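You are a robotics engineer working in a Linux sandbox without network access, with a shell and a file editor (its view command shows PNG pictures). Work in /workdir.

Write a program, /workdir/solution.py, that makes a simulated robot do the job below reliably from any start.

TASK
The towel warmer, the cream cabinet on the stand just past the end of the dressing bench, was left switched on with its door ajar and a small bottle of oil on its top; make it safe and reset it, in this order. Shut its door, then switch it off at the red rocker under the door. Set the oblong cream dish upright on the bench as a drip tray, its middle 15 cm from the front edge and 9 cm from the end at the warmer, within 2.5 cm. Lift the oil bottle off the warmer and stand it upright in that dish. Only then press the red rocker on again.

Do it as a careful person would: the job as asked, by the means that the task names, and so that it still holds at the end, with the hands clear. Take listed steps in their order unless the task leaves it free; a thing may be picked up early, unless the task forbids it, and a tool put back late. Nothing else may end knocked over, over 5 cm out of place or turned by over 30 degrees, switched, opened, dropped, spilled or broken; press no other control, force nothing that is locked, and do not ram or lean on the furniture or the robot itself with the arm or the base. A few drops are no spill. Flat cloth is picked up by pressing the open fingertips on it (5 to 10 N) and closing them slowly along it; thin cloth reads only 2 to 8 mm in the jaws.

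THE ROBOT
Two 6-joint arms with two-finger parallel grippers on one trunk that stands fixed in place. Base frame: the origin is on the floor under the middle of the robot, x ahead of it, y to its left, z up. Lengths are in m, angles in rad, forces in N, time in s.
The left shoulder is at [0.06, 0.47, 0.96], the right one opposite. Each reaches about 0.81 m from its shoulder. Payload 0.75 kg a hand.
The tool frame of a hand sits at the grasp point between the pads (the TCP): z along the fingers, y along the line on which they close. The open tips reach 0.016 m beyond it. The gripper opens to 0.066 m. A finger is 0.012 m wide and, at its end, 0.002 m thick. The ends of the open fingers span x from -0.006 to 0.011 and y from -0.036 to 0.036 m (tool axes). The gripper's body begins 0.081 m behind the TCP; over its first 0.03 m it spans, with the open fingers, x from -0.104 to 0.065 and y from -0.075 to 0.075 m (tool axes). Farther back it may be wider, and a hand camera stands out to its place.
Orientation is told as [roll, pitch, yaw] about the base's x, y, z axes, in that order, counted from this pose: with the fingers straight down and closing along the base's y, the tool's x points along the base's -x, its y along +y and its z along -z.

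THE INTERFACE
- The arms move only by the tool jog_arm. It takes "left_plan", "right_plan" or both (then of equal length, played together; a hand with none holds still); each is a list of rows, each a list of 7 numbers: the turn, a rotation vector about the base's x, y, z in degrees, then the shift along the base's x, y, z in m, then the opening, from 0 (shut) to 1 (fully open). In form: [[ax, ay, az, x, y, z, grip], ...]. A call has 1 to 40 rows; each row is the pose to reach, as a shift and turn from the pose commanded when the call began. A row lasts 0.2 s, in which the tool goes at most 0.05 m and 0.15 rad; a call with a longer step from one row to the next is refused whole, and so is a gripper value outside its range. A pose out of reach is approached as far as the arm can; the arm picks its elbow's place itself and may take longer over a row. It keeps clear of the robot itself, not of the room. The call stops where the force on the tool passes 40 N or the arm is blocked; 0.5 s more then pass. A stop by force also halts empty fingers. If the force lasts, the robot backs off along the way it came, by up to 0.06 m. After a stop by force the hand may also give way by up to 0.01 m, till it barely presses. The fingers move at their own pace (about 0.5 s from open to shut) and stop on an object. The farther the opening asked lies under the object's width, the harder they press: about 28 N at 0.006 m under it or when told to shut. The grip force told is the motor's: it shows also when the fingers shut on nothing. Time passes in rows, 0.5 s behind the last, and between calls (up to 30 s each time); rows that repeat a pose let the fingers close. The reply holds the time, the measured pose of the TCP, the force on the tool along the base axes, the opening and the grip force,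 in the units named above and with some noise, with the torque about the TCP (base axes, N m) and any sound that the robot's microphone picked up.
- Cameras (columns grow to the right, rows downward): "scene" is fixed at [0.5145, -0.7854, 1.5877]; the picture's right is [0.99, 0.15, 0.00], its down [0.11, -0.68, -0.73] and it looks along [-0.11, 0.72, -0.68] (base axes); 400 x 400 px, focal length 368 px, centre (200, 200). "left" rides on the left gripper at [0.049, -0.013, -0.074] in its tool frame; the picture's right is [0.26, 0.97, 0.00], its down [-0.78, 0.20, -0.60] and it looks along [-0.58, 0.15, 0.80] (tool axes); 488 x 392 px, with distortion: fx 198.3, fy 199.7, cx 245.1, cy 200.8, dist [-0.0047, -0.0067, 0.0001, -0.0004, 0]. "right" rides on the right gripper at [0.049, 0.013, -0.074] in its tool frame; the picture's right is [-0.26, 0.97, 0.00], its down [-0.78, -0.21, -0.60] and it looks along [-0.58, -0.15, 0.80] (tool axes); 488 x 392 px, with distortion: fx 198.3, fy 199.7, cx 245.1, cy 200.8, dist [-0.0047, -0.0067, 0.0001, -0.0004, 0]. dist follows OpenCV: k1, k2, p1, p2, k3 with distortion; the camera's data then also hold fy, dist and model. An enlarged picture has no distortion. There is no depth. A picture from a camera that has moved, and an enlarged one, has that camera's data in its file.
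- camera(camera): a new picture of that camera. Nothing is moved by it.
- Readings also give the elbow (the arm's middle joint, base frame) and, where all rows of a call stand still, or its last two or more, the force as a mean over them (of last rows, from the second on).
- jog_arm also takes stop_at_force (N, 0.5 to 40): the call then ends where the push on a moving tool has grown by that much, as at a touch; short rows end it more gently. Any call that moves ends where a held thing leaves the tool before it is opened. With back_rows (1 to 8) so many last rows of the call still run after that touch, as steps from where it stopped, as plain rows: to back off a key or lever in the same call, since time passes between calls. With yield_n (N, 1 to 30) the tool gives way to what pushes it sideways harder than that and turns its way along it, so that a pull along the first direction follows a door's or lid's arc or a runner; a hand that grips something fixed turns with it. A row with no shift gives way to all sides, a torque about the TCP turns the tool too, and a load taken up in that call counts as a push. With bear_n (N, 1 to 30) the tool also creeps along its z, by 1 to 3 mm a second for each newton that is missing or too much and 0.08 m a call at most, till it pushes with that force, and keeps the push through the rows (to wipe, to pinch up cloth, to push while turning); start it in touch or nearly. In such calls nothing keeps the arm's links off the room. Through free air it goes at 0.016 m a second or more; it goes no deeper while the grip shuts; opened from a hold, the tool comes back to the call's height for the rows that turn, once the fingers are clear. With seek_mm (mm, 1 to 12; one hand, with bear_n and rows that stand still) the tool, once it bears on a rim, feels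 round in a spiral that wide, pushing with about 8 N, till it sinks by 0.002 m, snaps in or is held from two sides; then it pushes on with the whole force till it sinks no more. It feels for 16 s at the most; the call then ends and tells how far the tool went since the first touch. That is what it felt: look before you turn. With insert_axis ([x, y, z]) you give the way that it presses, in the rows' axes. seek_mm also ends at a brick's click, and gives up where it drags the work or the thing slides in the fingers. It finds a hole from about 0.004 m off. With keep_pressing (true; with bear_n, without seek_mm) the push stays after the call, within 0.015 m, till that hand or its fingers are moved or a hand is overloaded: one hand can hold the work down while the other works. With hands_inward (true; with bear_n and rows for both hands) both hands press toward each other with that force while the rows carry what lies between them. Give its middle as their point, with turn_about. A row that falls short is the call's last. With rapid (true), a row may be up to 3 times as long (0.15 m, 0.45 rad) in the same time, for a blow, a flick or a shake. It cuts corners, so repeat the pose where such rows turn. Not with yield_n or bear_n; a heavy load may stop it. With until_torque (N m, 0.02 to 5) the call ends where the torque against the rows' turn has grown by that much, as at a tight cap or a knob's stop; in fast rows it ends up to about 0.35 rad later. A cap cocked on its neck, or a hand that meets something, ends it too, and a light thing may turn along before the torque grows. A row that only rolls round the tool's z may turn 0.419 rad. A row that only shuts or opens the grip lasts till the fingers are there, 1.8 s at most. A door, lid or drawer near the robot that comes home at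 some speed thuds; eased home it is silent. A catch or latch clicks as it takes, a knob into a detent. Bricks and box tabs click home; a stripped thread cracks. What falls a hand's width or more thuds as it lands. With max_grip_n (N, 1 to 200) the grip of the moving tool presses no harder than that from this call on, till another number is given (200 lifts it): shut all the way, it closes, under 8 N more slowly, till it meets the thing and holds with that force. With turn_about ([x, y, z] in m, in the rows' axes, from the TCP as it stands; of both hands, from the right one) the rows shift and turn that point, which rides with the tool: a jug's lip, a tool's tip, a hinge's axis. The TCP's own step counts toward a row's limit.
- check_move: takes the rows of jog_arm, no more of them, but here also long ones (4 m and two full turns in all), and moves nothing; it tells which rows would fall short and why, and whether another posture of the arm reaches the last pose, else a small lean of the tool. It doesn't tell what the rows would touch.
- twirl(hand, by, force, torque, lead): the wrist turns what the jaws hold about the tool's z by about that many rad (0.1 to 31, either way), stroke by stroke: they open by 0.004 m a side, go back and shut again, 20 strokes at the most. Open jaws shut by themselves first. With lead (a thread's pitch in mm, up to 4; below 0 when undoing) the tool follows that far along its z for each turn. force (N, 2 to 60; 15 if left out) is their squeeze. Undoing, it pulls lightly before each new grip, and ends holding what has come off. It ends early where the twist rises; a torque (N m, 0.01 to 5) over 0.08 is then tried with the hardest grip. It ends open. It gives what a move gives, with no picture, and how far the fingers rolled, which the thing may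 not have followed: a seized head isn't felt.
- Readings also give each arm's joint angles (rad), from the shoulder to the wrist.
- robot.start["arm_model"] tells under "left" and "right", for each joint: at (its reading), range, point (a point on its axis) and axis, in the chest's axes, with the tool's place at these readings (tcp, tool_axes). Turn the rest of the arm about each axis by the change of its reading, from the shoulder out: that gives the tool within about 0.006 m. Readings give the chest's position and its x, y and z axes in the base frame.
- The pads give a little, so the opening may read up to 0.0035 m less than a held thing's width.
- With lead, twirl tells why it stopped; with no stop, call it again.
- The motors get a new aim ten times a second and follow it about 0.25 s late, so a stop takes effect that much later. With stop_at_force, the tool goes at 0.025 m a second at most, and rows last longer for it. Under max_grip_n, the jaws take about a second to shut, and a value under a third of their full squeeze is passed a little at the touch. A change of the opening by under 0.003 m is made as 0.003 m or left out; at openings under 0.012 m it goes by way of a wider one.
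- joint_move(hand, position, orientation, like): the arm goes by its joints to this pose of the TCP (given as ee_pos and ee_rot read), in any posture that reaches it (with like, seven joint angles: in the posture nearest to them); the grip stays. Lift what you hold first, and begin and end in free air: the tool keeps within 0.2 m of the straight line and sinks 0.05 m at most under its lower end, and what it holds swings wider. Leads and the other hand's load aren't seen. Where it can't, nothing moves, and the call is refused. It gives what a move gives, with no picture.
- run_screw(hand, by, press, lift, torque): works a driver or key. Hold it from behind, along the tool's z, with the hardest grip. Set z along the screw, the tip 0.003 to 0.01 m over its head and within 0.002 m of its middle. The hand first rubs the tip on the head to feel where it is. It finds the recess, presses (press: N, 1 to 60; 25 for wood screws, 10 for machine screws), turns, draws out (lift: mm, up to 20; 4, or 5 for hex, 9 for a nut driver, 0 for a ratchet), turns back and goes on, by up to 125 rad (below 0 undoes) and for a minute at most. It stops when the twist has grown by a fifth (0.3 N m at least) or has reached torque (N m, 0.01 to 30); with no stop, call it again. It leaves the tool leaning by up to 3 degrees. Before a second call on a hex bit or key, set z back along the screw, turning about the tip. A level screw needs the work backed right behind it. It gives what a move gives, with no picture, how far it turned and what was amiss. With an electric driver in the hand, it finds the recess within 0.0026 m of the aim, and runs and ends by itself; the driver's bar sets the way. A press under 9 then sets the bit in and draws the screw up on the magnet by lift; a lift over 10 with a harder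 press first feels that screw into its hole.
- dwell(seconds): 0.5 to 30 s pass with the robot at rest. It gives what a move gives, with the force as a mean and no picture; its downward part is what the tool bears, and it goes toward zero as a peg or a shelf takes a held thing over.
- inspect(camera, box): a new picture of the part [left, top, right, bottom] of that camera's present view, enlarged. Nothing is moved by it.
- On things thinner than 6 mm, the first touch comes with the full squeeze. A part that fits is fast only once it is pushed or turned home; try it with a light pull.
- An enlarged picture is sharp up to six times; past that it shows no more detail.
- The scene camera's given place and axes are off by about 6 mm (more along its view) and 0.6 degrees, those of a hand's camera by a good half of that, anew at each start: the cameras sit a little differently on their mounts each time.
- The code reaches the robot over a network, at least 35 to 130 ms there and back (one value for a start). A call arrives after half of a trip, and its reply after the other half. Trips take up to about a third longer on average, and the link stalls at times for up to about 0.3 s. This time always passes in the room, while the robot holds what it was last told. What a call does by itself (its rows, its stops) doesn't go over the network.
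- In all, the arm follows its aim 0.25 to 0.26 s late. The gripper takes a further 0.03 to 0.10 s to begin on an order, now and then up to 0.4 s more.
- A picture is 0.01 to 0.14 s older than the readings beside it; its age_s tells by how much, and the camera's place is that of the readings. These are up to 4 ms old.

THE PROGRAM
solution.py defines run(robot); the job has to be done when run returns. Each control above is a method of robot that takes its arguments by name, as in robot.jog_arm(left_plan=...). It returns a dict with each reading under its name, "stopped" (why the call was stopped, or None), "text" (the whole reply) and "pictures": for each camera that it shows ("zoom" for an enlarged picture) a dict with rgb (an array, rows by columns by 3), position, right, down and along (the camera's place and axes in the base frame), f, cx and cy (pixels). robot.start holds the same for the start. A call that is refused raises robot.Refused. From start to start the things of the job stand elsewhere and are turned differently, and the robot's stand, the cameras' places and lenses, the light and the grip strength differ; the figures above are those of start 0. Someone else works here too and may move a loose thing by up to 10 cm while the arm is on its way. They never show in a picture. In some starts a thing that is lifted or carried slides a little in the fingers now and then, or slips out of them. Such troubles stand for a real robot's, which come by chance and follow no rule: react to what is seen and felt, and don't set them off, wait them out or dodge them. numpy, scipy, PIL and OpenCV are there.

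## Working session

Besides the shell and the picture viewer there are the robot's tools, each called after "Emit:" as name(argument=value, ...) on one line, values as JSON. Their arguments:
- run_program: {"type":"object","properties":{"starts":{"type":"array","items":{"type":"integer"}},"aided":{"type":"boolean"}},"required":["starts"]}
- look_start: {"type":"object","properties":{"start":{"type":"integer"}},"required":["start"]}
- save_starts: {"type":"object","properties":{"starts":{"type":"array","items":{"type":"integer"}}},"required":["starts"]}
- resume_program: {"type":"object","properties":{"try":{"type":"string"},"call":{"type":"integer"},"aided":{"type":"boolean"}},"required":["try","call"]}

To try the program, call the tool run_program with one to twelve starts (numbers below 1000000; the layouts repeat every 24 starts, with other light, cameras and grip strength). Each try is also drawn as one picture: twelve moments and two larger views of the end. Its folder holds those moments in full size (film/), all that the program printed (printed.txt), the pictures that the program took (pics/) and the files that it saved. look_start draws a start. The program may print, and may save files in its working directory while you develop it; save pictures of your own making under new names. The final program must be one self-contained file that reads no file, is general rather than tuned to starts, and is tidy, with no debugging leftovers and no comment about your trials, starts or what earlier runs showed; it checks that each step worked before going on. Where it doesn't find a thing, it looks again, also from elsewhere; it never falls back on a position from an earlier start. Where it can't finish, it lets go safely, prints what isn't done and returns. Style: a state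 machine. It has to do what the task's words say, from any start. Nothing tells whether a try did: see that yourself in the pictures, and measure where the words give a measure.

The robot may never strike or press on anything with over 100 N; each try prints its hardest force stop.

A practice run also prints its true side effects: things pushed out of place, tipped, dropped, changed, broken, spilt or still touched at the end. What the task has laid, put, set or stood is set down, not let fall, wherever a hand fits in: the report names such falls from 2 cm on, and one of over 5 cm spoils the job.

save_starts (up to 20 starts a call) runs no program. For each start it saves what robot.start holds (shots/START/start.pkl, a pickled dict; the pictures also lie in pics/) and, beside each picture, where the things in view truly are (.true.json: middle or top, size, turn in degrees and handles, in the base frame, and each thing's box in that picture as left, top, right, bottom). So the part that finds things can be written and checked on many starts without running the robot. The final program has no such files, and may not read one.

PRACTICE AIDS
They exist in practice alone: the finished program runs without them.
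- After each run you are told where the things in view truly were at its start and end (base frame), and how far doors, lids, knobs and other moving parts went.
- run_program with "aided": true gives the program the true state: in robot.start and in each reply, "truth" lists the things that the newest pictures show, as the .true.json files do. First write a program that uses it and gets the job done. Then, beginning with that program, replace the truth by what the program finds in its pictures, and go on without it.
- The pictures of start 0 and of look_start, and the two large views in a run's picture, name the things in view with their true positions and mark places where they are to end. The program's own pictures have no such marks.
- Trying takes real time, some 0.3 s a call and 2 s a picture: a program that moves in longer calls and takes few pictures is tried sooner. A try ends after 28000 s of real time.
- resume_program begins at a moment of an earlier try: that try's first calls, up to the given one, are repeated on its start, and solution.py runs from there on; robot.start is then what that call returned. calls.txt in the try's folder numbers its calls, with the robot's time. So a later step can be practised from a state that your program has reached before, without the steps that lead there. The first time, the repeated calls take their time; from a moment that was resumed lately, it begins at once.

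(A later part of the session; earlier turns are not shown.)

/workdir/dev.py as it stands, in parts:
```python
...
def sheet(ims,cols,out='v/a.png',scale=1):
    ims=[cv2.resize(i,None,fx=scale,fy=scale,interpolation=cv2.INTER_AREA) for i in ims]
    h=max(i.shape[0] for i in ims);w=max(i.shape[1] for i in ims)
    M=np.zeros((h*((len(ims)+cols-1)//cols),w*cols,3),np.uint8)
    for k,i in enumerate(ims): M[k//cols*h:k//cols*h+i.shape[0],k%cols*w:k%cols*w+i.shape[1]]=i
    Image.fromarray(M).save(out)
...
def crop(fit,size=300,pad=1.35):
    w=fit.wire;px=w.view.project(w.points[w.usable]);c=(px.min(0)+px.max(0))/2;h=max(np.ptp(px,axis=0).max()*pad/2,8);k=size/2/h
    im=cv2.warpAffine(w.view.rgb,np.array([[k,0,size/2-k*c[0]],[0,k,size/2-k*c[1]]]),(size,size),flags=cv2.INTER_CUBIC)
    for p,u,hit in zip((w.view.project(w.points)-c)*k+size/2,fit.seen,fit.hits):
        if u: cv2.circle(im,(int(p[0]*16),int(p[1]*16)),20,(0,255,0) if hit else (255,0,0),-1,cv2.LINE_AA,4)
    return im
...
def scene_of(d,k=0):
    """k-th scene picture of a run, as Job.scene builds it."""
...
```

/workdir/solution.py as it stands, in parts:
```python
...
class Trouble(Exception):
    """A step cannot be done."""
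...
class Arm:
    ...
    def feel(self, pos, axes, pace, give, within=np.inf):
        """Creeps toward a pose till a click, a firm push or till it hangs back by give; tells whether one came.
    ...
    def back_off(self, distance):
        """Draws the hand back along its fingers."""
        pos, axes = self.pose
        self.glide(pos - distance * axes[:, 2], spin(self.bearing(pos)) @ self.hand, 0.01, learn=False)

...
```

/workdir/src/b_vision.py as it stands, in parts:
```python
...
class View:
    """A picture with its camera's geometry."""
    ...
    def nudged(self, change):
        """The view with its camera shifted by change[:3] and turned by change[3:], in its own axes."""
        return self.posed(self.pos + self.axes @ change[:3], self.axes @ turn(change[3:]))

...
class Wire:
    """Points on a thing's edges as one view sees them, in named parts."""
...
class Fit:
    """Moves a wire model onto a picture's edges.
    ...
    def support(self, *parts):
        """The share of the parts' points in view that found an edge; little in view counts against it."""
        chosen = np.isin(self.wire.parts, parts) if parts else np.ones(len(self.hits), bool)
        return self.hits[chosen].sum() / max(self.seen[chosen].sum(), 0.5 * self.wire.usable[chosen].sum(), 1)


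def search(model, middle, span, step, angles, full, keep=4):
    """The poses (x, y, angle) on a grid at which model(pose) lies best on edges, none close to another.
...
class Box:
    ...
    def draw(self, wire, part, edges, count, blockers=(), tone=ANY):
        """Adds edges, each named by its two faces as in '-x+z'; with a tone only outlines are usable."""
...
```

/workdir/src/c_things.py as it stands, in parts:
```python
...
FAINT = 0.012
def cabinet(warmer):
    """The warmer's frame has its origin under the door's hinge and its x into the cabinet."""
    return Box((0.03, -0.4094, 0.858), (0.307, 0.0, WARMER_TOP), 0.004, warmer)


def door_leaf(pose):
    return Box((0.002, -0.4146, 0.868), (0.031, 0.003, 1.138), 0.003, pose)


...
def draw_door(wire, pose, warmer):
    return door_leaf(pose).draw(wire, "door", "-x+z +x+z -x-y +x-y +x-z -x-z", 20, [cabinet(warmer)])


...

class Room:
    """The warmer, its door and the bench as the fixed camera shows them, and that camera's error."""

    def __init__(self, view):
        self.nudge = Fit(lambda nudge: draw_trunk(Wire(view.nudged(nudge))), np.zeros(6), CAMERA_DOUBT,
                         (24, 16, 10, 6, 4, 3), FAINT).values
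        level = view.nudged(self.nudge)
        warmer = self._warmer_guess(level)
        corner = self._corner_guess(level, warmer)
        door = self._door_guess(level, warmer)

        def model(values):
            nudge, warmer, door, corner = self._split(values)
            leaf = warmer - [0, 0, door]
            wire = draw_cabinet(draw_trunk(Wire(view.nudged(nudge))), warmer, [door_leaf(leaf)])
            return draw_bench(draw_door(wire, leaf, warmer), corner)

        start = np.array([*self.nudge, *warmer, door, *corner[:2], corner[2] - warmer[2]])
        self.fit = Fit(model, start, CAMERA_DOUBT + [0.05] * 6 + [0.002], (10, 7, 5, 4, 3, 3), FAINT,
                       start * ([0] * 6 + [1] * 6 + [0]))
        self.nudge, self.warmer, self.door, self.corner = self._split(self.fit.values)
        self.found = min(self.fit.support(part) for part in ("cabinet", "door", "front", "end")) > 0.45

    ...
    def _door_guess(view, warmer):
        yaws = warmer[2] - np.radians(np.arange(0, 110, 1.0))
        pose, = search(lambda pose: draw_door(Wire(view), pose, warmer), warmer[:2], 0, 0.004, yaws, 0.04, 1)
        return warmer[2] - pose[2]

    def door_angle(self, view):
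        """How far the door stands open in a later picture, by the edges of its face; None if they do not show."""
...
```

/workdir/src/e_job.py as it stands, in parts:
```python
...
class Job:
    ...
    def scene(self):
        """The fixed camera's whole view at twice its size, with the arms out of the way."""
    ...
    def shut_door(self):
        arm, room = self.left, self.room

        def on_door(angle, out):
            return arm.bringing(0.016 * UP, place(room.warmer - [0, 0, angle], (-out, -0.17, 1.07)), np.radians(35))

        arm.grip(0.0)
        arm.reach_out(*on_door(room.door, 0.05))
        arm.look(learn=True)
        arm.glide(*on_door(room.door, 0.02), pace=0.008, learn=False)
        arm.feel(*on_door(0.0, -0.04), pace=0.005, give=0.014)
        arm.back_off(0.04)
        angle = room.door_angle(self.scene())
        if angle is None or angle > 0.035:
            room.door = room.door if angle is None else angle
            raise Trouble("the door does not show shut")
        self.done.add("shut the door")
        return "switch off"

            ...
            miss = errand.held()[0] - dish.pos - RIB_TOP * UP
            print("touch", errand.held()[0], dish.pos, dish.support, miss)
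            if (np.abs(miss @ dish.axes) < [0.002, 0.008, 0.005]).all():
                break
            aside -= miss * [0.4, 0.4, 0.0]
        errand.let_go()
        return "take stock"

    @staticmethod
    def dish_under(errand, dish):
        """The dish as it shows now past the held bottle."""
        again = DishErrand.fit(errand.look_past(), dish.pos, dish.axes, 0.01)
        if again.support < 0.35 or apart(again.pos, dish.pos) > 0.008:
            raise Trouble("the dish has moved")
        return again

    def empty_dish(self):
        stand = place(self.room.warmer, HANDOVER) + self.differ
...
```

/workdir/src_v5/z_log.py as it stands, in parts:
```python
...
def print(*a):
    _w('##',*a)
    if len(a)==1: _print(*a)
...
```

Emit:
run_program(starts=[63,64,65,66,67,68,69,70,71,72,73,74], aided=true)

```text
start 63: the program ran to its end; ended at 276 s after 233 calls; force stops 0; side effects: none; picture: runs/026_start63/film.png
truly, at the start (base frame, m): towel warmer door middle [0.488, 0.393, 0.999], turned to 25.0 degrees (shut 0.0, open 110.0); soap dish middle [0.662, -0.259, 0.862], turned 180.0 degrees; dressing bench top top [0.84, -0.76, 0.85], turned -180.0 degrees; oil dropper bottle middle [0.63, 0.29, 1.18], turned 180.0 degrees; lid middle [0.63, 0.29, 1.214], turned -180.0 degrees
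truly, at the end (base frame, m): towel warmer door middle [0.577, 0.379, 0.999], turned to 0.0 degrees (shut 0.0, open 110.0); towel warmer switch middle [0.578, 0.23, 0.834], turned to 7.0 degrees (shut -7.0, open 7.0); soap dish middle [0.603, -0.083, 0.862], turned -179.0 degrees; oil dropper bottle middle [0.603, -0.084, 0.899], turned 139.0 degrees
truly, parts that move: towel warmer door turns from 0 (shut) to 110 (open) degrees: 25 at the start, 0 to 25 on the way, 0 at the end; towel warmer switch turns from -7 (shut) to 7 (open) degrees: 7 at the start, -7 to 7 on the way, 7 at the end; bench top left drawer slides from 0 (shut) to 430 (open) mm: 0 at the start, 0 to 0 on the way, 0 at the end
done

start 64: the program ran to its end; ended at 265 s after 232 calls; force stops 0; side effects: none; picture: runs/026_start64/film.png
truly, at the start (base frame, m): towel warmer door middle [0.488, 0.393, 0.999], turned to 25.0 degrees (shut 0.0, open 110.0); soap dish middle [0.564, -0.273, 0.862], turned 180.0 degrees; dressing bench top top [0.84, -0.76, 0.85], turned -180.0 degrees; oil dropper bottle middle [0.63, 0.29, 1.18], turned 180.0 degrees; lid middle [0.63, 0.29, 1.214], turned -180.0 degrees
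truly, at the end (base frame, m): towel warmer door middle [0.577, 0.379, 0.999], turned to 0.0 degrees (shut 0.0, open 110.0); towel warmer switch middle [0.578, 0.23, 0.834], turned to 7.0 degrees (shut -7.0, open 7.0); soap dish middle [0.602, -0.084, 0.862], turned -180.0 degrees; oil dropper bottle middle [0.601, -0.084, 0.899], turned 142.0 degrees
truly, parts that move: towel warmer door turns from 0 (shut) to 110 (open) degrees: 25 at the start, 0 to 25 on the way, 0 at the end; towel warmer switch turns from -7 (shut) to 7 (open) degrees: 7 at the start, -7 to 7 on the way, 7 at the end; bench top left drawer slides from 0 (shut) to 430 (open) mm: 0 at the start, 0 to 0 on the way, 0 at the end
done

start 65: the program ran to its end; ended at 276 s after 241 calls; force stops 0; side effects: none; picture: runs/026_start65/film.png
truly, at the start (base frame, m): towel warmer door middle [0.538, 0.343, 0.999], turned to 25.0 degrees (shut 0.0, open 110.0); soap dish middle [0.591, -0.193, 0.862], turned 180.0 degrees; dressing bench top top [0.89, -0.81, 0.85], turned -180.0 degrees; oil dropper bottle middle [0.68, 0.24, 1.18], turned 180.0 degrees; lid middle [0.68, 0.24, 1.214], turned -180.0 degrees
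truly, at the end (base frame, m): towel warmer door middle [0.627, 0.329, 0.999], turned to 0.0 degrees (shut 0.0, open 110.0); towel warmer switch middle [0.628, 0.18, 0.834], turned to 7.0 degrees (shut -7.0, open 7.0); soap dish middle [0.657, -0.133, 0.862], turned 180.0 degrees; oil dropper bottle middle [0.656, -0.133, 0.899], turned 148.0 degrees
truly, parts that move: towel warmer door turns from 0 (shut) to 110 (open) degrees: 25 at the start, 0 to 25 on the way, 0 at the end; towel warmer switch turns from -7 (shut) to 7 (open) degrees: 7 at the start, -7 to 7 on the way, 7 at the end; bench top left drawer slides from 0 (shut) to 430 (open) mm: 0 at the start, 0 to 0 on the way, 0 at the end
done

start 66: the program ran to its end; ended at 95 s after 104 calls; force stops 0; side effects: none; picture: runs/026_start66/film.png
truly, at the start (base frame, m): towel warmer door middle [0.438, 0.343, 0.999], turned to 25.0 degrees (shut 0.0, open 110.0); soap dish middle [0.564, -0.249, 0.862], turned 180.0 degrees; dressing bench top top [0.79, -0.81, 0.85], turned -180.0 degrees; oil dropper bottle middle [0.58, 0.24, 1.18], turned 180.0 degrees; lid middle [0.58, 0.24, 1.214], turned -180.0 degrees
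truly, at the end (base frame, m): towel warmer door middle [0.527, 0.329, 0.999], turned to -0.0 degrees (shut 0.0, open 110.0); towel warmer switch middle [0.528, 0.18, 0.834], turned to 7.0 degrees (shut -7.0, open 7.0); soap dish middle [0.564, -0.249, 0.862], turned 180.0 degrees; oil dropper bottle middle [0.58, 0.24, 1.18], turned 180.0 degrees; lid middle [0.58, 0.24, 1.214], turned -180.0 degrees
truly, parts that move: towel warmer door turns from 0 (shut) to 110 (open) degrees: 25 at the start, 0 to 25 on the way, -0 at the end; towel warmer switch turns from -7 (shut) to 7 (open) degrees: 7 at the start, 7 to 7 on the way, 7 at the end
shut the door: the door does not show shut
shut the door: the door does not show shut
shut the door: the door does not show shut
not done: shut the door, switch off, set the dish, stand the bottle, switch on

start 67: the program ran to its end; ended at 275 s after 233 calls; force stops 0; side effects: none; picture: runs/026_start67/film.png
truly, at the start (base frame, m): towel warmer door middle [0.438, 0.343, 0.999], turned to 25.0 degrees (shut 0.0, open 110.0); soap dish middle [0.501, -0.315, 0.862], turned 180.0 degrees; dressing bench top top [0.79, -0.81, 0.85], turned -180.0 degrees; oil dropper bottle middle [0.58, 0.24, 1.18], turned 180.0 degrees; lid middle [0.58, 0.24, 1.214], turned -180.0 degrees
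truly, at the end (base frame, m): towel warmer door middle [0.527, 0.329, 0.999], turned to 0.0 degrees (shut 0.0, open 110.0); towel warmer switch middle [0.528, 0.18, 0.834], turned to 7.0 degrees (shut -7.0, open 7.0); soap dish middle [0.555, -0.135, 0.862], turned -180.0 degrees; oil dropper bottle middle [0.555, -0.135, 0.899], turned 153.0 degrees
truly, parts that move: towel warmer door turns from 0 (shut) to 110 (open) degrees: 25 at the start, 0 to 25 on the way, 0 at the end; towel warmer switch turns from -7 (shut) to 7 (open) degrees: 7 at the start, -7 to 7 on the way, 7 at the end; bench top left drawer slides from 0 (shut) to 430 (open) mm: 0 at the start, 0 to 0 on the way, 0 at the end
done

start 68: the program ran to its end; ended at 272 s after 233 calls; force stops 0; side effects: none; picture: runs/026_start68/film.png
truly, at the start (base frame, m): towel warmer door middle [0.538, 0.293, 0.999], turned to 25.0 degrees (shut 0.0, open 110.0); soap dish middle [0.693, -0.356, 0.862], turned 180.0 degrees; dressing bench top top [0.89, -0.86, 0.85], turned -180.0 degrees; oil dropper bottle middle [0.68, 0.19, 1.18], turned 180.0 degrees
truly, at the end (base frame, m): towel warmer door middle [0.627, 0.279, 0.999], turned to 0.0 degrees (shut 0.0, open 110.0); towel warmer switch middle [0.628, 0.13, 0.834], turned to 7.0 degrees (shut -7.0, open 7.0); soap dish middle [0.653, -0.185, 0.862], turned -180.0 degrees; oil dropper bottle middle [0.654, -0.187, 0.899], turned 140.0 degrees
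truly, parts that move: towel warmer door turns from 0 (shut) to 110 (open) degrees: 25 at the start, 0 to 25 on the way, 0 at the end; towel warmer switch turns from -7 (shut) to 7 (open) degrees: 7 at the start, -7 to 7 on the way, 7 at the end; bench top left drawer slides from 0 (shut) to 430 (open) mm: 0 at the start, 0 to 0 on the way, 0 at the end
done

start 69: the program ran to its end; ended at 91 s after 103 calls; force stops 0; side effects: none; picture: runs/026_start69/film.png
truly, at the start (base frame, m): towel warmer door middle [0.538, 0.343, 0.999], turned to 25.0 degrees (shut 0.0, open 110.0); soap dish middle [0.57, -0.28, 0.862], turned 180.0 degrees; dressing bench top top [0.89, -0.81, 0.85], turned -180.0 degrees; oil dropper bottle middle [0.68, 0.24, 1.18], turned 180.0 degrees; lid middle [0.68, 0.24, 1.214], turned -180.0 degrees
truly, at the end (base frame, m): towel warmer door middle [0.627, 0.329, 0.999], turned to -0.0 degrees (shut 0.0, open 110.0); soap dish middle [0.57, -0.28, 0.862], turned 180.0 degrees; oil dropper bottle middle [0.68, 0.24, 1.18], turned 180.0 degrees; lid middle [0.68, 0.24, 1.214], turned -180.0 degrees
truly, parts that move: towel warmer door turns from 0 (shut) to 110 (open) degrees: 25 at the start, 0 to 25 on the way, -0 at the end; towel warmer switch turns from -7 (shut) to 7 (open) degrees: 7 at the start, 7 to 7 on the way, 7 at the end
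shut the door: the door does not show shut
shut the door: the door does not show shut
shut the door: the door does not show shut
not done: shut the door, switch off, set the dish, stand the bottle, switch on

start 70: the program ran to its end; ended at 262 s after 232 calls; force stops 0; side effects: none; picture: runs/026_start70/film.png
truly, at the start (base frame, m): towel warmer door middle [0.438, 0.343, 0.999], turned to 25.0 degrees (shut 0.0, open 110.0); soap dish middle [0.592, -0.252, 0.862], turned 180.0 degrees; dressing bench top top [0.79, -0.81, 0.85], turned -180.0 degrees; oil dropper bottle middle [0.58, 0.24, 1.18], turned 180.0 degrees; lid middle [0.58, 0.24, 1.214], turned -180.0 degrees
truly, at the end (base frame, m): towel warmer door middle [0.527, 0.329, 0.999], turned to 0.0 degrees (shut 0.0, open 110.0); towel warmer switch middle [0.528, 0.18, 0.834], turned to 7.0 degrees (shut -7.0, open 7.0); soap dish middle [0.556, -0.134, 0.862], turned -180.0 degrees; oil dropper bottle middle [0.556, -0.134, 0.899], turned 139.0 degrees
truly, parts that move: towel warmer door turns from 0 (shut) to 110 (open) degrees: 25 at the start, 0 to 25 on the way, 0 at the end; towel warmer switch turns from -7 (shut) to 7 (open) degrees: 7 at the start, -7 to 7 on the way, 7 at the end; bench top left drawer slides from 0 (shut) to 430 (open) mm: 0 at the start, 0 to 0 on the way, 0 at the end
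done

start 71: the program ran to its end; ended at 302 s after 244 calls; force stops 0; side effects: none; picture: runs/026_start71/film.png
truly, at the start (base frame, m): towel warmer door middle [0.438, 0.343, 0.999], turned to 25.0 degrees (shut 0.0, open 110.0); towel warmer switch middle [0.528, 0.18, 0.834], turned to 7.0 degrees (shut -7.0, open 7.0); soap dish middle [0.574, -0.204, 0.862], turned 180.0 degrees; dressing bench top top [0.79, -0.81, 0.85], turned -180.0 degrees; oil dropper bottle middle [0.58, 0.24, 1.18], turned 180.0 degrees; lid middle [0.58, 0.24, 1.214], turned -180.0 degrees
truly, at the end (base frame, m): towel warmer door middle [0.527, 0.329, 0.999], turned to 0.0 degrees (shut 0.0, open 110.0); towel warmer switch middle [0.528, 0.18, 0.834], turned to 7.0 degrees (shut -7.0, open 7.0); soap dish middle [0.553, -0.135, 0.862], turned -180.0 degrees; oil dropper bottle middle [0.555, -0.135, 0.899], turned 138.0 degrees
truly, parts that move: towel warmer door turns from 0 (shut) to 110 (open) degrees: 25 at the start, 0 to 25 on the way, 0 at the end; towel warmer switch turns from -7 (shut) to 7 (open) degrees: 7 at the start, -7 to 7 on the way, 7 at the end; bench top left drawer slides from 0 (shut) to 430 (open) mm: 0 at the start, 0 to 0 on the way, 0 at the end
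done

start 72: the program ran to its end; ended at 289 s after 233 calls; force stops 0; side effects: none; picture: runs/026_start72/film.png
truly, at the start (base frame, m): towel warmer door middle [0.488, 0.293, 0.999], turned to 25.0 degrees (shut 0.0, open 110.0); soap dish middle [0.593, -0.429, 0.862], turned 180.0 degrees; oil dropper bottle middle [0.63, 0.19, 1.18], turned 180.0 degrees; lid middle [0.63, 0.19, 1.214], turned -180.0 degrees
truly, at the end (base frame, m): towel warmer door middle [0.577, 0.279, 0.999], turned to 0.0 degrees (shut 0.0, open 110.0); towel warmer switch middle [0.578, 0.13, 0.834], turned to 7.0 degrees (shut -7.0, open 7.0); soap dish middle [0.612, -0.184, 0.862], turned -180.0 degrees; oil dropper bottle middle [0.612, -0.183, 0.899], turned 130.0 degrees
truly, parts that move: towel warmer door turns from 0 (shut) to 110 (open) degrees: 25 at the start, 0 to 25 on the way, 0 at the end; towel warmer switch turns from -7 (shut) to 7 (open) degrees: 7 at the start, -7 to 7 on the way, 7 at the end; bench top left drawer slides from 0 (shut) to 430 (open) mm: 0 at the start, 0 to 0 on the way, 0 at the end
done

start 73: the program ran to its end; ended at 291 s after 257 calls; force stops 0; side effects: none; picture: runs/026_start73/film.png
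truly, at the start (base frame, m): towel warmer door middle [0.388, 0.293, 0.999], turned to 25.0 degrees (shut 0.0, open 110.0); soap dish middle [0.468, -0.259, 0.862], turned 180.0 degrees; dressing bench top top [0.74, -0.86, 0.85], turned -180.0 degrees; oil dropper bottle middle [0.53, 0.19, 1.18], turned 180.0 degrees; lid middle [0.53, 0.19, 1.214], turned -180.0 degrees; rubber duck middle [0.629, -0.51, 0.888], turned -140.0 degrees
truly, at the end (base frame, m): towel warmer door middle [0.477, 0.279, 0.999], turned to 0.0 degrees (shut 0.0, open 110.0); towel warmer switch middle [0.478, 0.13, 0.834], turned to 7.0 degrees (shut -7.0, open 7.0); soap dish middle [0.502, -0.181, 0.862], turned -180.0 degrees; dressing bench top top [0.74, -0.86, 0.85], turned -180.0 degrees; oil dropper bottle middle [0.504, -0.183, 0.899], turned 138.0 degrees
truly, parts that move: towel warmer door turns from 0 (shut) to 110 (open) degrees: 25 at the start, 0 to 25 on the way, 0 at the end; towel warmer switch turns from -7 (shut) to 7 (open) degrees: 7 at the start, -7 to 7 on the way, 7 at the end; bench top left drawer slides from 0 (shut) to 430 (open) mm: 0 at the start, 0 to 0 on the way, 0 at the end
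done

start 74: the program ran to its end; ended at 267 s after 233 calls; force stops 0; side effects: none; picture: runs/026_start74/film.png
truly, at the start (base frame, m): towel warmer door middle [0.488, 0.293, 0.999], turned to 25.0 degrees (shut 0.0, open 110.0); soap dish middle [0.537, -0.203, 0.862], turned 180.0 degrees; dressing bench top top [0.84, -0.86, 0.85], turned -180.0 degrees; oil dropper bottle middle [0.63, 0.19, 1.18], turned 180.0 degrees; lid middle [0.63, 0.19, 1.214], turned -180.0 degrees
truly, at the end (base frame, m): towel warmer door middle [0.577, 0.279, 0.999], turned to 0.0 degrees (shut 0.0, open 110.0); towel warmer switch middle [0.578, 0.13, 0.834], turned to 7.0 degrees (shut -7.0, open 7.0); soap dish middle [0.602, -0.181, 0.862], turned -180.0 degrees; oil dropper bottle middle [0.604, -0.182, 0.899], turned 129.0 degrees
truly, parts that move: towel warmer door turns from 0 (shut) to 110 (open) degrees: 25 at the start, 0 to 25 on the way, 0 at the end; towel warmer switch turns from -7 (shut) to 7 (open) degrees: 7 at the start, -7 to 7 on the way, 7 at the end; bench top left drawer slides from 0 (shut) to 430 (open) mm: 0 at the start, 0 to 0 on the way, 0 at the end
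done
```

```bash
cd /workdir && cat > t_door4.py <<'EOF'
from t_v import *
ims=[]
for d in ('runs/026_start66','runs/026_start69'):
    r=Room(View(scene_of(d,0)));print(d,r.warmer,r.door)
    for k in (1,2):
        v=View(scene_of(d,k)).nudged(r.nudge)
        gs=r._door_guess(v,r.warmer)
        for s in (gs,0.005):
            def model(a): return door_leaf(r.warmer-[0,0,a[0]]).draw(Wire(v), "door", "-x+z -x-y -x-z", 20, [cabinet(r.warmer)])
            fit = Fit(model,[s], [0.05], (6, 4, 3), FAINT)
            print(k,s,fit.values,fit.support())
            if k==1: ims.append(crop(fit,450))
sheet(ims,2)
EOF
python t_door4.py; grep -E "feel|##" runs/026_start66/log.txt runs/026_start69/log.txt | cut -c1-190
```

```text
runs/026_start66 [ 0.4994  0.531  -0.0026] 0.41830545781484607
1 0.017453292519943295 [0.0036] 0.31666666666666665
1 0.005 [0.0036] 0.3333333333333333
2 0.017453292519943295 [0.0033] 0.3333333333333333
2 0.005 [0.0033] 0.3333333333333333
runs/026_start69 [0.6109 0.537  0.    ] 0.43301485698986686
1 0.017453292519943295 [0.0173] 0.35
1 0.005 [0.0051] 0.65
2 0.017453292519943295 [0.0175] 0.31666666666666665
2 0.005 [0.0047] 0.6333333333333333
runs/026_start66/log.txt:[30] t=28.6 l feel p=[0.4871 0.3711 1.0807] err=[-39.1   7.2   1.5] rot=1.1 w=0.0 F=[-11.8, 3.1, -4.8]  heard: click
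runs/026_start66/log.txt:## shut the door: the door does not show shut
runs/026_start66/log.txt:[63] t=58.9 l feel p=[0.4947 0.3708 1.08  ] err=[-31.5   7.    0.8] rot=0.6 w=0.0 F=[-27.6, 5.7, -4.1] 
runs/026_start66/log.txt:## shut the door: the door does not show shut
runs/026_start66/log.txt:[96] t=89.0 l feel p=[0.4949 0.3699 1.08  ] err=[-31.3   6.    0.8] rot=0.5 w=0.0 F=[-38.4, 7.1, -4.4] 
runs/026_start66/log.txt:## shut the door: the door does not show shut
runs/026_start66/log.txt:## not done: shut the door, switch off, set the dish, stand the bottle, switch on
runs/026_start69/log.txt:[29] t=26.9 l feel p=[0.5902 0.3793 1.0759] err=[-47.8  10.1  -3.3] rot=0.5 w=0.0 F=[-16.6, 3.7, -5.9]  heard: click
runs/026_start69/log.txt:## shut the door: the door does not show shut
runs/026_start69/log.txt:[62] t=56.2 l feel p=[0.6014 0.3775 1.0779] err=[-36.6   8.3  -1.3] rot=0.7 w=0.0 F=[-27.1, 5.4, -6.0] 
runs/026_start69/log.txt:## shut the door: the door does not show shut
runs/026_start69/log.txt:[95] t=85.3 l feel p=[0.6017 0.3791 1.0778] err=[-36.3   9.8  -1.4] rot=1.2 w=0.0 F=[-29.2, 5.2, -6.2] 
runs/026_start69/log.txt:## shut the door: the door does not show shut
runs/026_start69/log.txt:## not done: shut the door, switch off, set the dish, stand the bottle, switch on
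```

View /workdir/v/a.png

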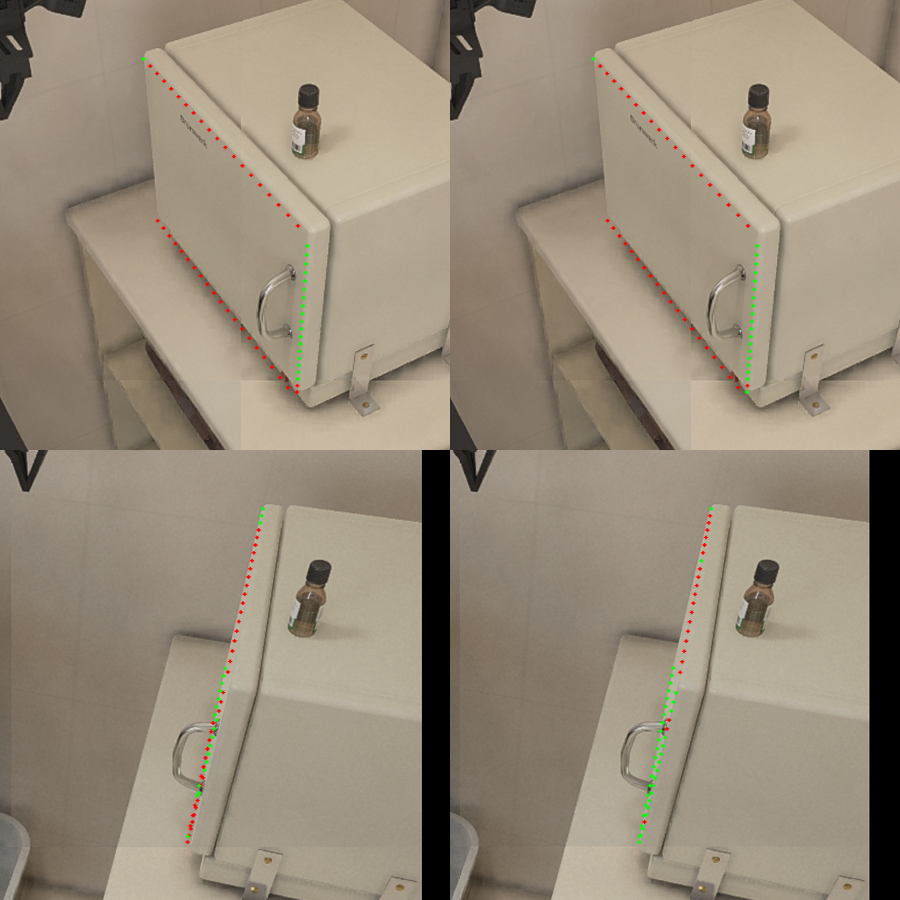

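```bash
cd /workdir && cat > t_door5.py <<'EOF'
from t_v import *
import re,sys
ds={d.split('start')[1]:d for d in sorted(glob.glob('runs/01[89]_*')+glob.glob('runs/02*_*'))}
ds=list(ds.items())[int(sys.argv[1])::2]
for s,d in ds:
    try: r=Room(View(scene_of(d,0)));vs=[View(scene_of(d,k)).nudged(r.nudge) for k in (0,1)]
    except Exception as e: continue
    txt=open(d+'/log.txt').read();b=np.array(eval(re.search(r'truth bottle (\[.*?\])',txt)[1]))
    w=b[:2]+[-0.1195,0.295];c=w+[-0.1105,-0.577]
    print(s,*[round(np.degrees(r._door_guess(v,r.warmer))) for v in vs],'click' in txt.split('===== switch_off')[0],np.round((r.warmer[:2]-w)*1e3),np.round((r.corner[:2]-c)*1e3),round(r.warmer[2],3),[round(float(r.fit.support(p)),2) for p in('cabinet','door','front','end')],flush=True)
EOF
(python t_door5.py 0 > /tmp/a.txt 2>&1 &); python t_door5.py 1 > /tmp/b.txt 2>&1; sleep 10; cat /tmp/a.txt /tmp/b.txt | sort -n
```

```text
1 23 0 True [53. -0.] [50. -4.] -0.001 [0.79, 0.77, 1.0, 0.83]
3 24 0 True [55.  1.] [51. -3.] -0.004 [0.81, 0.78, 1.0, 0.87]
5 24 0 True [52.  1.] [50. -1.] 0.0 [0.87, 1.0, 1.0, 0.93]
11 25 0 True [53.  1.] [50. -1.] -0.001 [0.77, 1.0, 1.0, 1.0]
14 24 0 True [53. -6.] [50. -8.] 0.0 [0.9, 0.99, 1.0, 1.0]
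15 25 0 True [53.  4.] [50.  0.] -0.001 [0.95, 0.95, 1.0, 1.0]
16 25 0 True [52.  3.] [50.  0.] 0.001 [0.87, 1.0, 1.0, 1.0]
17 24 0 True [52.  3.] [50. -1.] 0.0 [0.96, 1.0, 1.0, 1.0]
21 24 0 True [53.  3.] [50. -1.] -0.002 [0.8, 0.95, 0.83, 0.8]
22 24 0 True [52.  5.] [50.  1.] -0.002 [0.79, 0.9, 1.0, 1.0]
23 24 0 True [52.  6.] [49.  3.] -0.0 [0.74, 0.9, 1.0, 0.97]
24 25 0 True [53.  2.] [50. -3.] -0.002 [0.78, 0.97, 1.0, 1.0]
25 24 0 True [54.  3.] [51. -2.] -0.002 [0.82, 0.91, 1.0, 1.0]
26 24 0 True [52.  6.] [50.  2.] -0.0 [0.8, 1.0, 1.0, 1.0]
28 24 0 True [54.  5.] [51.  1.] -0.002 [0.86, 0.88, 1.0, 1.0]
29 24 0 True [53.  4.] [50. -1.] -0.002 [0.74, 0.78, 1.0, 1.0]
31 25 0 True [52.  4.] [50. -0.] 0.001 [0.93, 1.0, 1.0, 1.0]
32 24 0 True [53.  1.] [51. -2.] -0.001 [0.59, 1.0, 1.0, 1.0]
33 25 0 True [49.  3.] [49.  0.] 0.001 [0.77, 0.99, 0.79, 1.0]
34 24 0 True [55. -5.] [50.  0.] -0.001 [0.75, 0.58, 0.78, 1.0]
36 25 0 True [52.  4.] [51.  0.] 0.001 [0.95, 1.0, 1.0, 1.0]
38 24 0 True [53.  3.] [51. -0.] -0.0 [0.8, 0.97, 1.0, 0.93]
39 25 1 True [51.  1.] [50. -2.] 0.001 [0.83, 0.97, 1.0, 0.97]
40 24 0 True [53.  3.] [50. -0.] -0.002 [0.81, 0.95, 1.0, 1.0]
41 24 0 True [51.  3.] [49. -2.] -0.002 [0.76, 0.98, 1.0, 1.0]
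42 25 0 True [50.  1.] [50. -2.] 0.001 [0.81, 0.88, 1.0, 1.0]
43 24 0 True [53.  3.] [50. -1.] -0.001 [0.8, 0.94, 1.0, 1.0]
44 23 0 True [52.  2.] [49. -2.] -0.002 [0.78, 0.84, 1.0, 1.0]
45 24 0 True [52.  3.] [50. -0.] 0.0 [0.83, 0.73, 1.0, 1.0]
46 25 0 True [53.  3.] [50. -1.] -0.0 [0.93, 0.99, 1.0, 1.0]
47 24 0 True [53.  4.] [50. -0.] -0.002 [0.78, 0.87, 1.0, 1.0]
48 25 0 True [51.  2.] [48. -3.] -0.001 [0.75, 0.83, 1.0, 1.0]
49 24 0 True [53. -6.] [50. -8.] -0.001 [0.7, 0.61, 1.0, 1.0]
50 24 0 True [53.  3.] [50. -1.] -0.003 [0.79, 0.91, 1.0, 0.97]
51 25 0 True [52.  3.] [50. -2.] -0.001 [0.79, 0.75, 0.89, 0.9]
52 24 0 True [52.  3.] [49. -1.] -0.001 [0.77, 0.9, 1.0, 1.0]
53 24 0 True [53.  2.] [50. -1.] -0.003 [0.79, 0.98, 1.0, 1.0]
54 24 0 True [52.  2.] [49. -2.] -0.002 [0.78, 0.94, 0.87, 1.0]
55 24 0 True [52.  4.] [50. -2.] -0.001 [0.79, 0.92, 1.0, 1.0]
56 24 0 True [51.  4.] [49. -0.] -0.002 [0.78, 0.87, 1.0, 1.0]
57 25 0 True [53.  1.] [50. -3.] -0.0 [0.76, 0.98, 0.73, 1.0]
58 23 0 True [55.  3.] [51. -1.] -0.003 [0.82, 0.79, 0.73, 0.93]
59 24 0 True [53.  6.] [50.  2.] -0.002 [0.98, 0.99, 1.0, 1.0]
60 24 0 True [54.  5.] [51. -2.] -0.0 [0.89, 1.0, 1.0, 1.0]
61 24 1 True [55. -1.] [51. -5.] -0.005 [0.8, 0.71, 1.0, 0.93]
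62 25 0 True [53.  3.] [50. -1.] -0.001 [0.77, 0.98, 1.0, 0.97]
63 24 0 True [51.  4.] [49.  1.] -0.001 [0.76, 0.78, 1.0, 1.0]
64 25 0 True [54.  4.] [51.  0.] -0.001 [0.79, 0.72, 1.0, 0.97]
65 24 0 True [52.  6.] [50.  1.] -0.002 [0.83, 0.97, 1.0, 1.0]
66 25 1 True [39. -4.] [47.  8.] -0.003 [0.79, 0.55, 1.0, 1.0]
67 24 1 True [54.  2.] [51. -2.] -0.001 [0.89, 0.86, 1.0, 1.0]
68 25 0 True [52.  3.] [50. -2.] 0.001 [0.88, 1.0, 1.0, 0.97]
69 25 1 True [50.  2.] [49. -2.] 0.0 [0.81, 1.0, 1.0, 1.0]
70 24 0 True [54.  4.] [51.  0.] -0.001 [0.82, 0.93, 1.0, 0.93]
71 25 0 True [46.  2.] [50. -1.] 0.003 [0.73, 0.76, 1.0, 0.5]
72 24 0 True [51.  1.] [50. -3.] -0.0 [0.92, 1.0, 1.0, 1.0]
73 24 0 True [49. -4.] [51.  4.] -0.014 [0.7, 0.93, 0.84, 1.0]
74 24 1 True [52.  2.] [49. -1.] 0.0 [0.83, 0.94, 1.0, 1.0]
1002 25 0 True [52.  2.] [50. -1.] -0.001 [0.66, 0.75, 1.0, 1.0]
1004 24 0 True [51. -1.] [52.  1.] -0.0 [0.76, 0.92, 1.0, 1.0]
1012 24 0 True [52.  4.] [50.  0.] -0.002 [0.83, 0.97, 1.0, 1.0]
1014 25 0 True [52.  6.] [50.  2.] -0.0 [0.79, 1.0, 0.9, 1.0]
1015 24 0 True [54.  4.] [51.  0.] -0.002 [0.89, 0.99, 1.0, 1.0]
```

```bash
cd /workdir && python - <<'EOF'
def sub(f,a,b,n=1):
    s=open(f).read();assert s.count(a)>=1,(f,a);open(f,'w').write(s.replace(a,b,n))
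s=open('src/c_things.py').read()
a=s.index('    @staticmethod\n    def _door_guess');s=s[:a].rstrip()+'\n\n\n'
s=s.replace('door = self._door_guess(level, warmer)','door = door_angle(level, warmer)')
s=s.replace('''class Room:''','''def door_angle(view, warmer):
    """How far the door stands open, to a degree."""
    yaws = warmer[2] - np.radians(np.arange(0, 110, 1.0))
    pose, = search(lambda pose: draw_door(Wire(view), pose, warmer), warmer[:2], 0, 0.004, yaws, 0.04, 1)
    return warmer[2] - pose[2]


class Room:''')
open('src/c_things.py','w').write(s)
sub('src/e_job.py','''        arm.feel(*on_door(0.0, -0.04), pace=0.005, give=0.014)
        arm.back_off(0.04)
        angle = room.door_angle(self.scene())
        if angle is None or angle > 0.035:
            room.door = room.door if angle is None else angle
            raise Trouble("the door does not show shut")
''','''        felt_home = arm.feel(*on_door(0.0, -0.04), pace=0.005, give=0.014)
        arm.back_off(0.04)
        room.door = door_angle(self.scene(), room.warmer)
        if not felt_home or room.door > 0.045:
            raise Trouble("the door is not shut")
''')
EOF
./mkd.sh; python -c "import ast;ast.parse(open('/workdir/solution.py').read())"; ./rep.sh 026 | grep -E "^---|## [a-z ]+:|KEPT|truth" | cut -c1-150 | paste - - | cut -c1-210
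```

```text
--- 026_start63: survey shut_door switch_off . set_dish . fetch_bottle . stand_bottle . switch_on look_over withdraw 	      truth bottle [0.603, -0.084, 0.899] 0
--- 026_start64: survey shut_door switch_off . set_dish . fetch_bottle . stand_bottle . switch_on look_over withdraw 	      truth bottle [0.601, -0.084, 0.899] 1
--- 026_start65: survey shut_door switch_off . set_dish . fetch_bottle . stand_bottle . switch_on look_over withdraw 	      truth bottle [0.656, -0.133, 0.899] 0
--- 026_start66: survey shut_door shut_door shut_door withdraw 	## shut the door: the door does not show shut
## shut the door: the door does not show shut	## shut the door: the door does not show shut
## not done: shut the door, switch off, set the dish, stand the bottle, switch on	      truth bottle [0.58, 0.24, 1.18] 0
--- 026_start67: survey shut_door switch_off . set_dish . fetch_bottle . stand_bottle . switch_on look_over withdraw 	      truth bottle [0.555, -0.135, 0.899] 0
--- 026_start68: survey shut_door switch_off . set_dish . fetch_bottle . stand_bottle . switch_on look_over withdraw 	      truth bottle [0.654, -0.187, 0.899] 0
--- 026_start69: survey shut_door shut_door shut_door withdraw 	## shut the door: the door does not show shut
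## shut the door: the door does not show shut	## shut the door: the door does not show shut
## not done: shut the door, switch off, set the dish, stand the bottle, switch on	      truth bottle [0.68, 0.24, 1.18] 0
--- 026_start70: survey shut_door switch_off . set_dish . fetch_bottle . stand_bottle . switch_on look_over withdraw 	      truth bottle [0.556, -0.134, 0.899] 0
--- 026_start71: survey shut_door switch_off . set_dish . fetch_bottle . stand_bottle . switch_on look_over withdraw 	      truth bottle [0.555, -0.135, 0.899] 1
--- 026_start72: survey shut_door switch_off . set_dish . fetch_bottle . stand_bottle . switch_on look_over withdraw 	      truth bottle [0.612, -0.183, 0.899] 0
--- 026_start73: survey shut_door switch_off . set_dish . fetch_bottle . stand_bottle . switch_on look_over withdraw 	      truth bottle [0.504, -0.183, 0.899] 0
--- 026_start74: survey shut_door switch_off . set_dish . fetch_bottle . stand_bottle . switch_on look_over withdraw 	      truth bottle [0.604, -0.182, 0.899] 0
```

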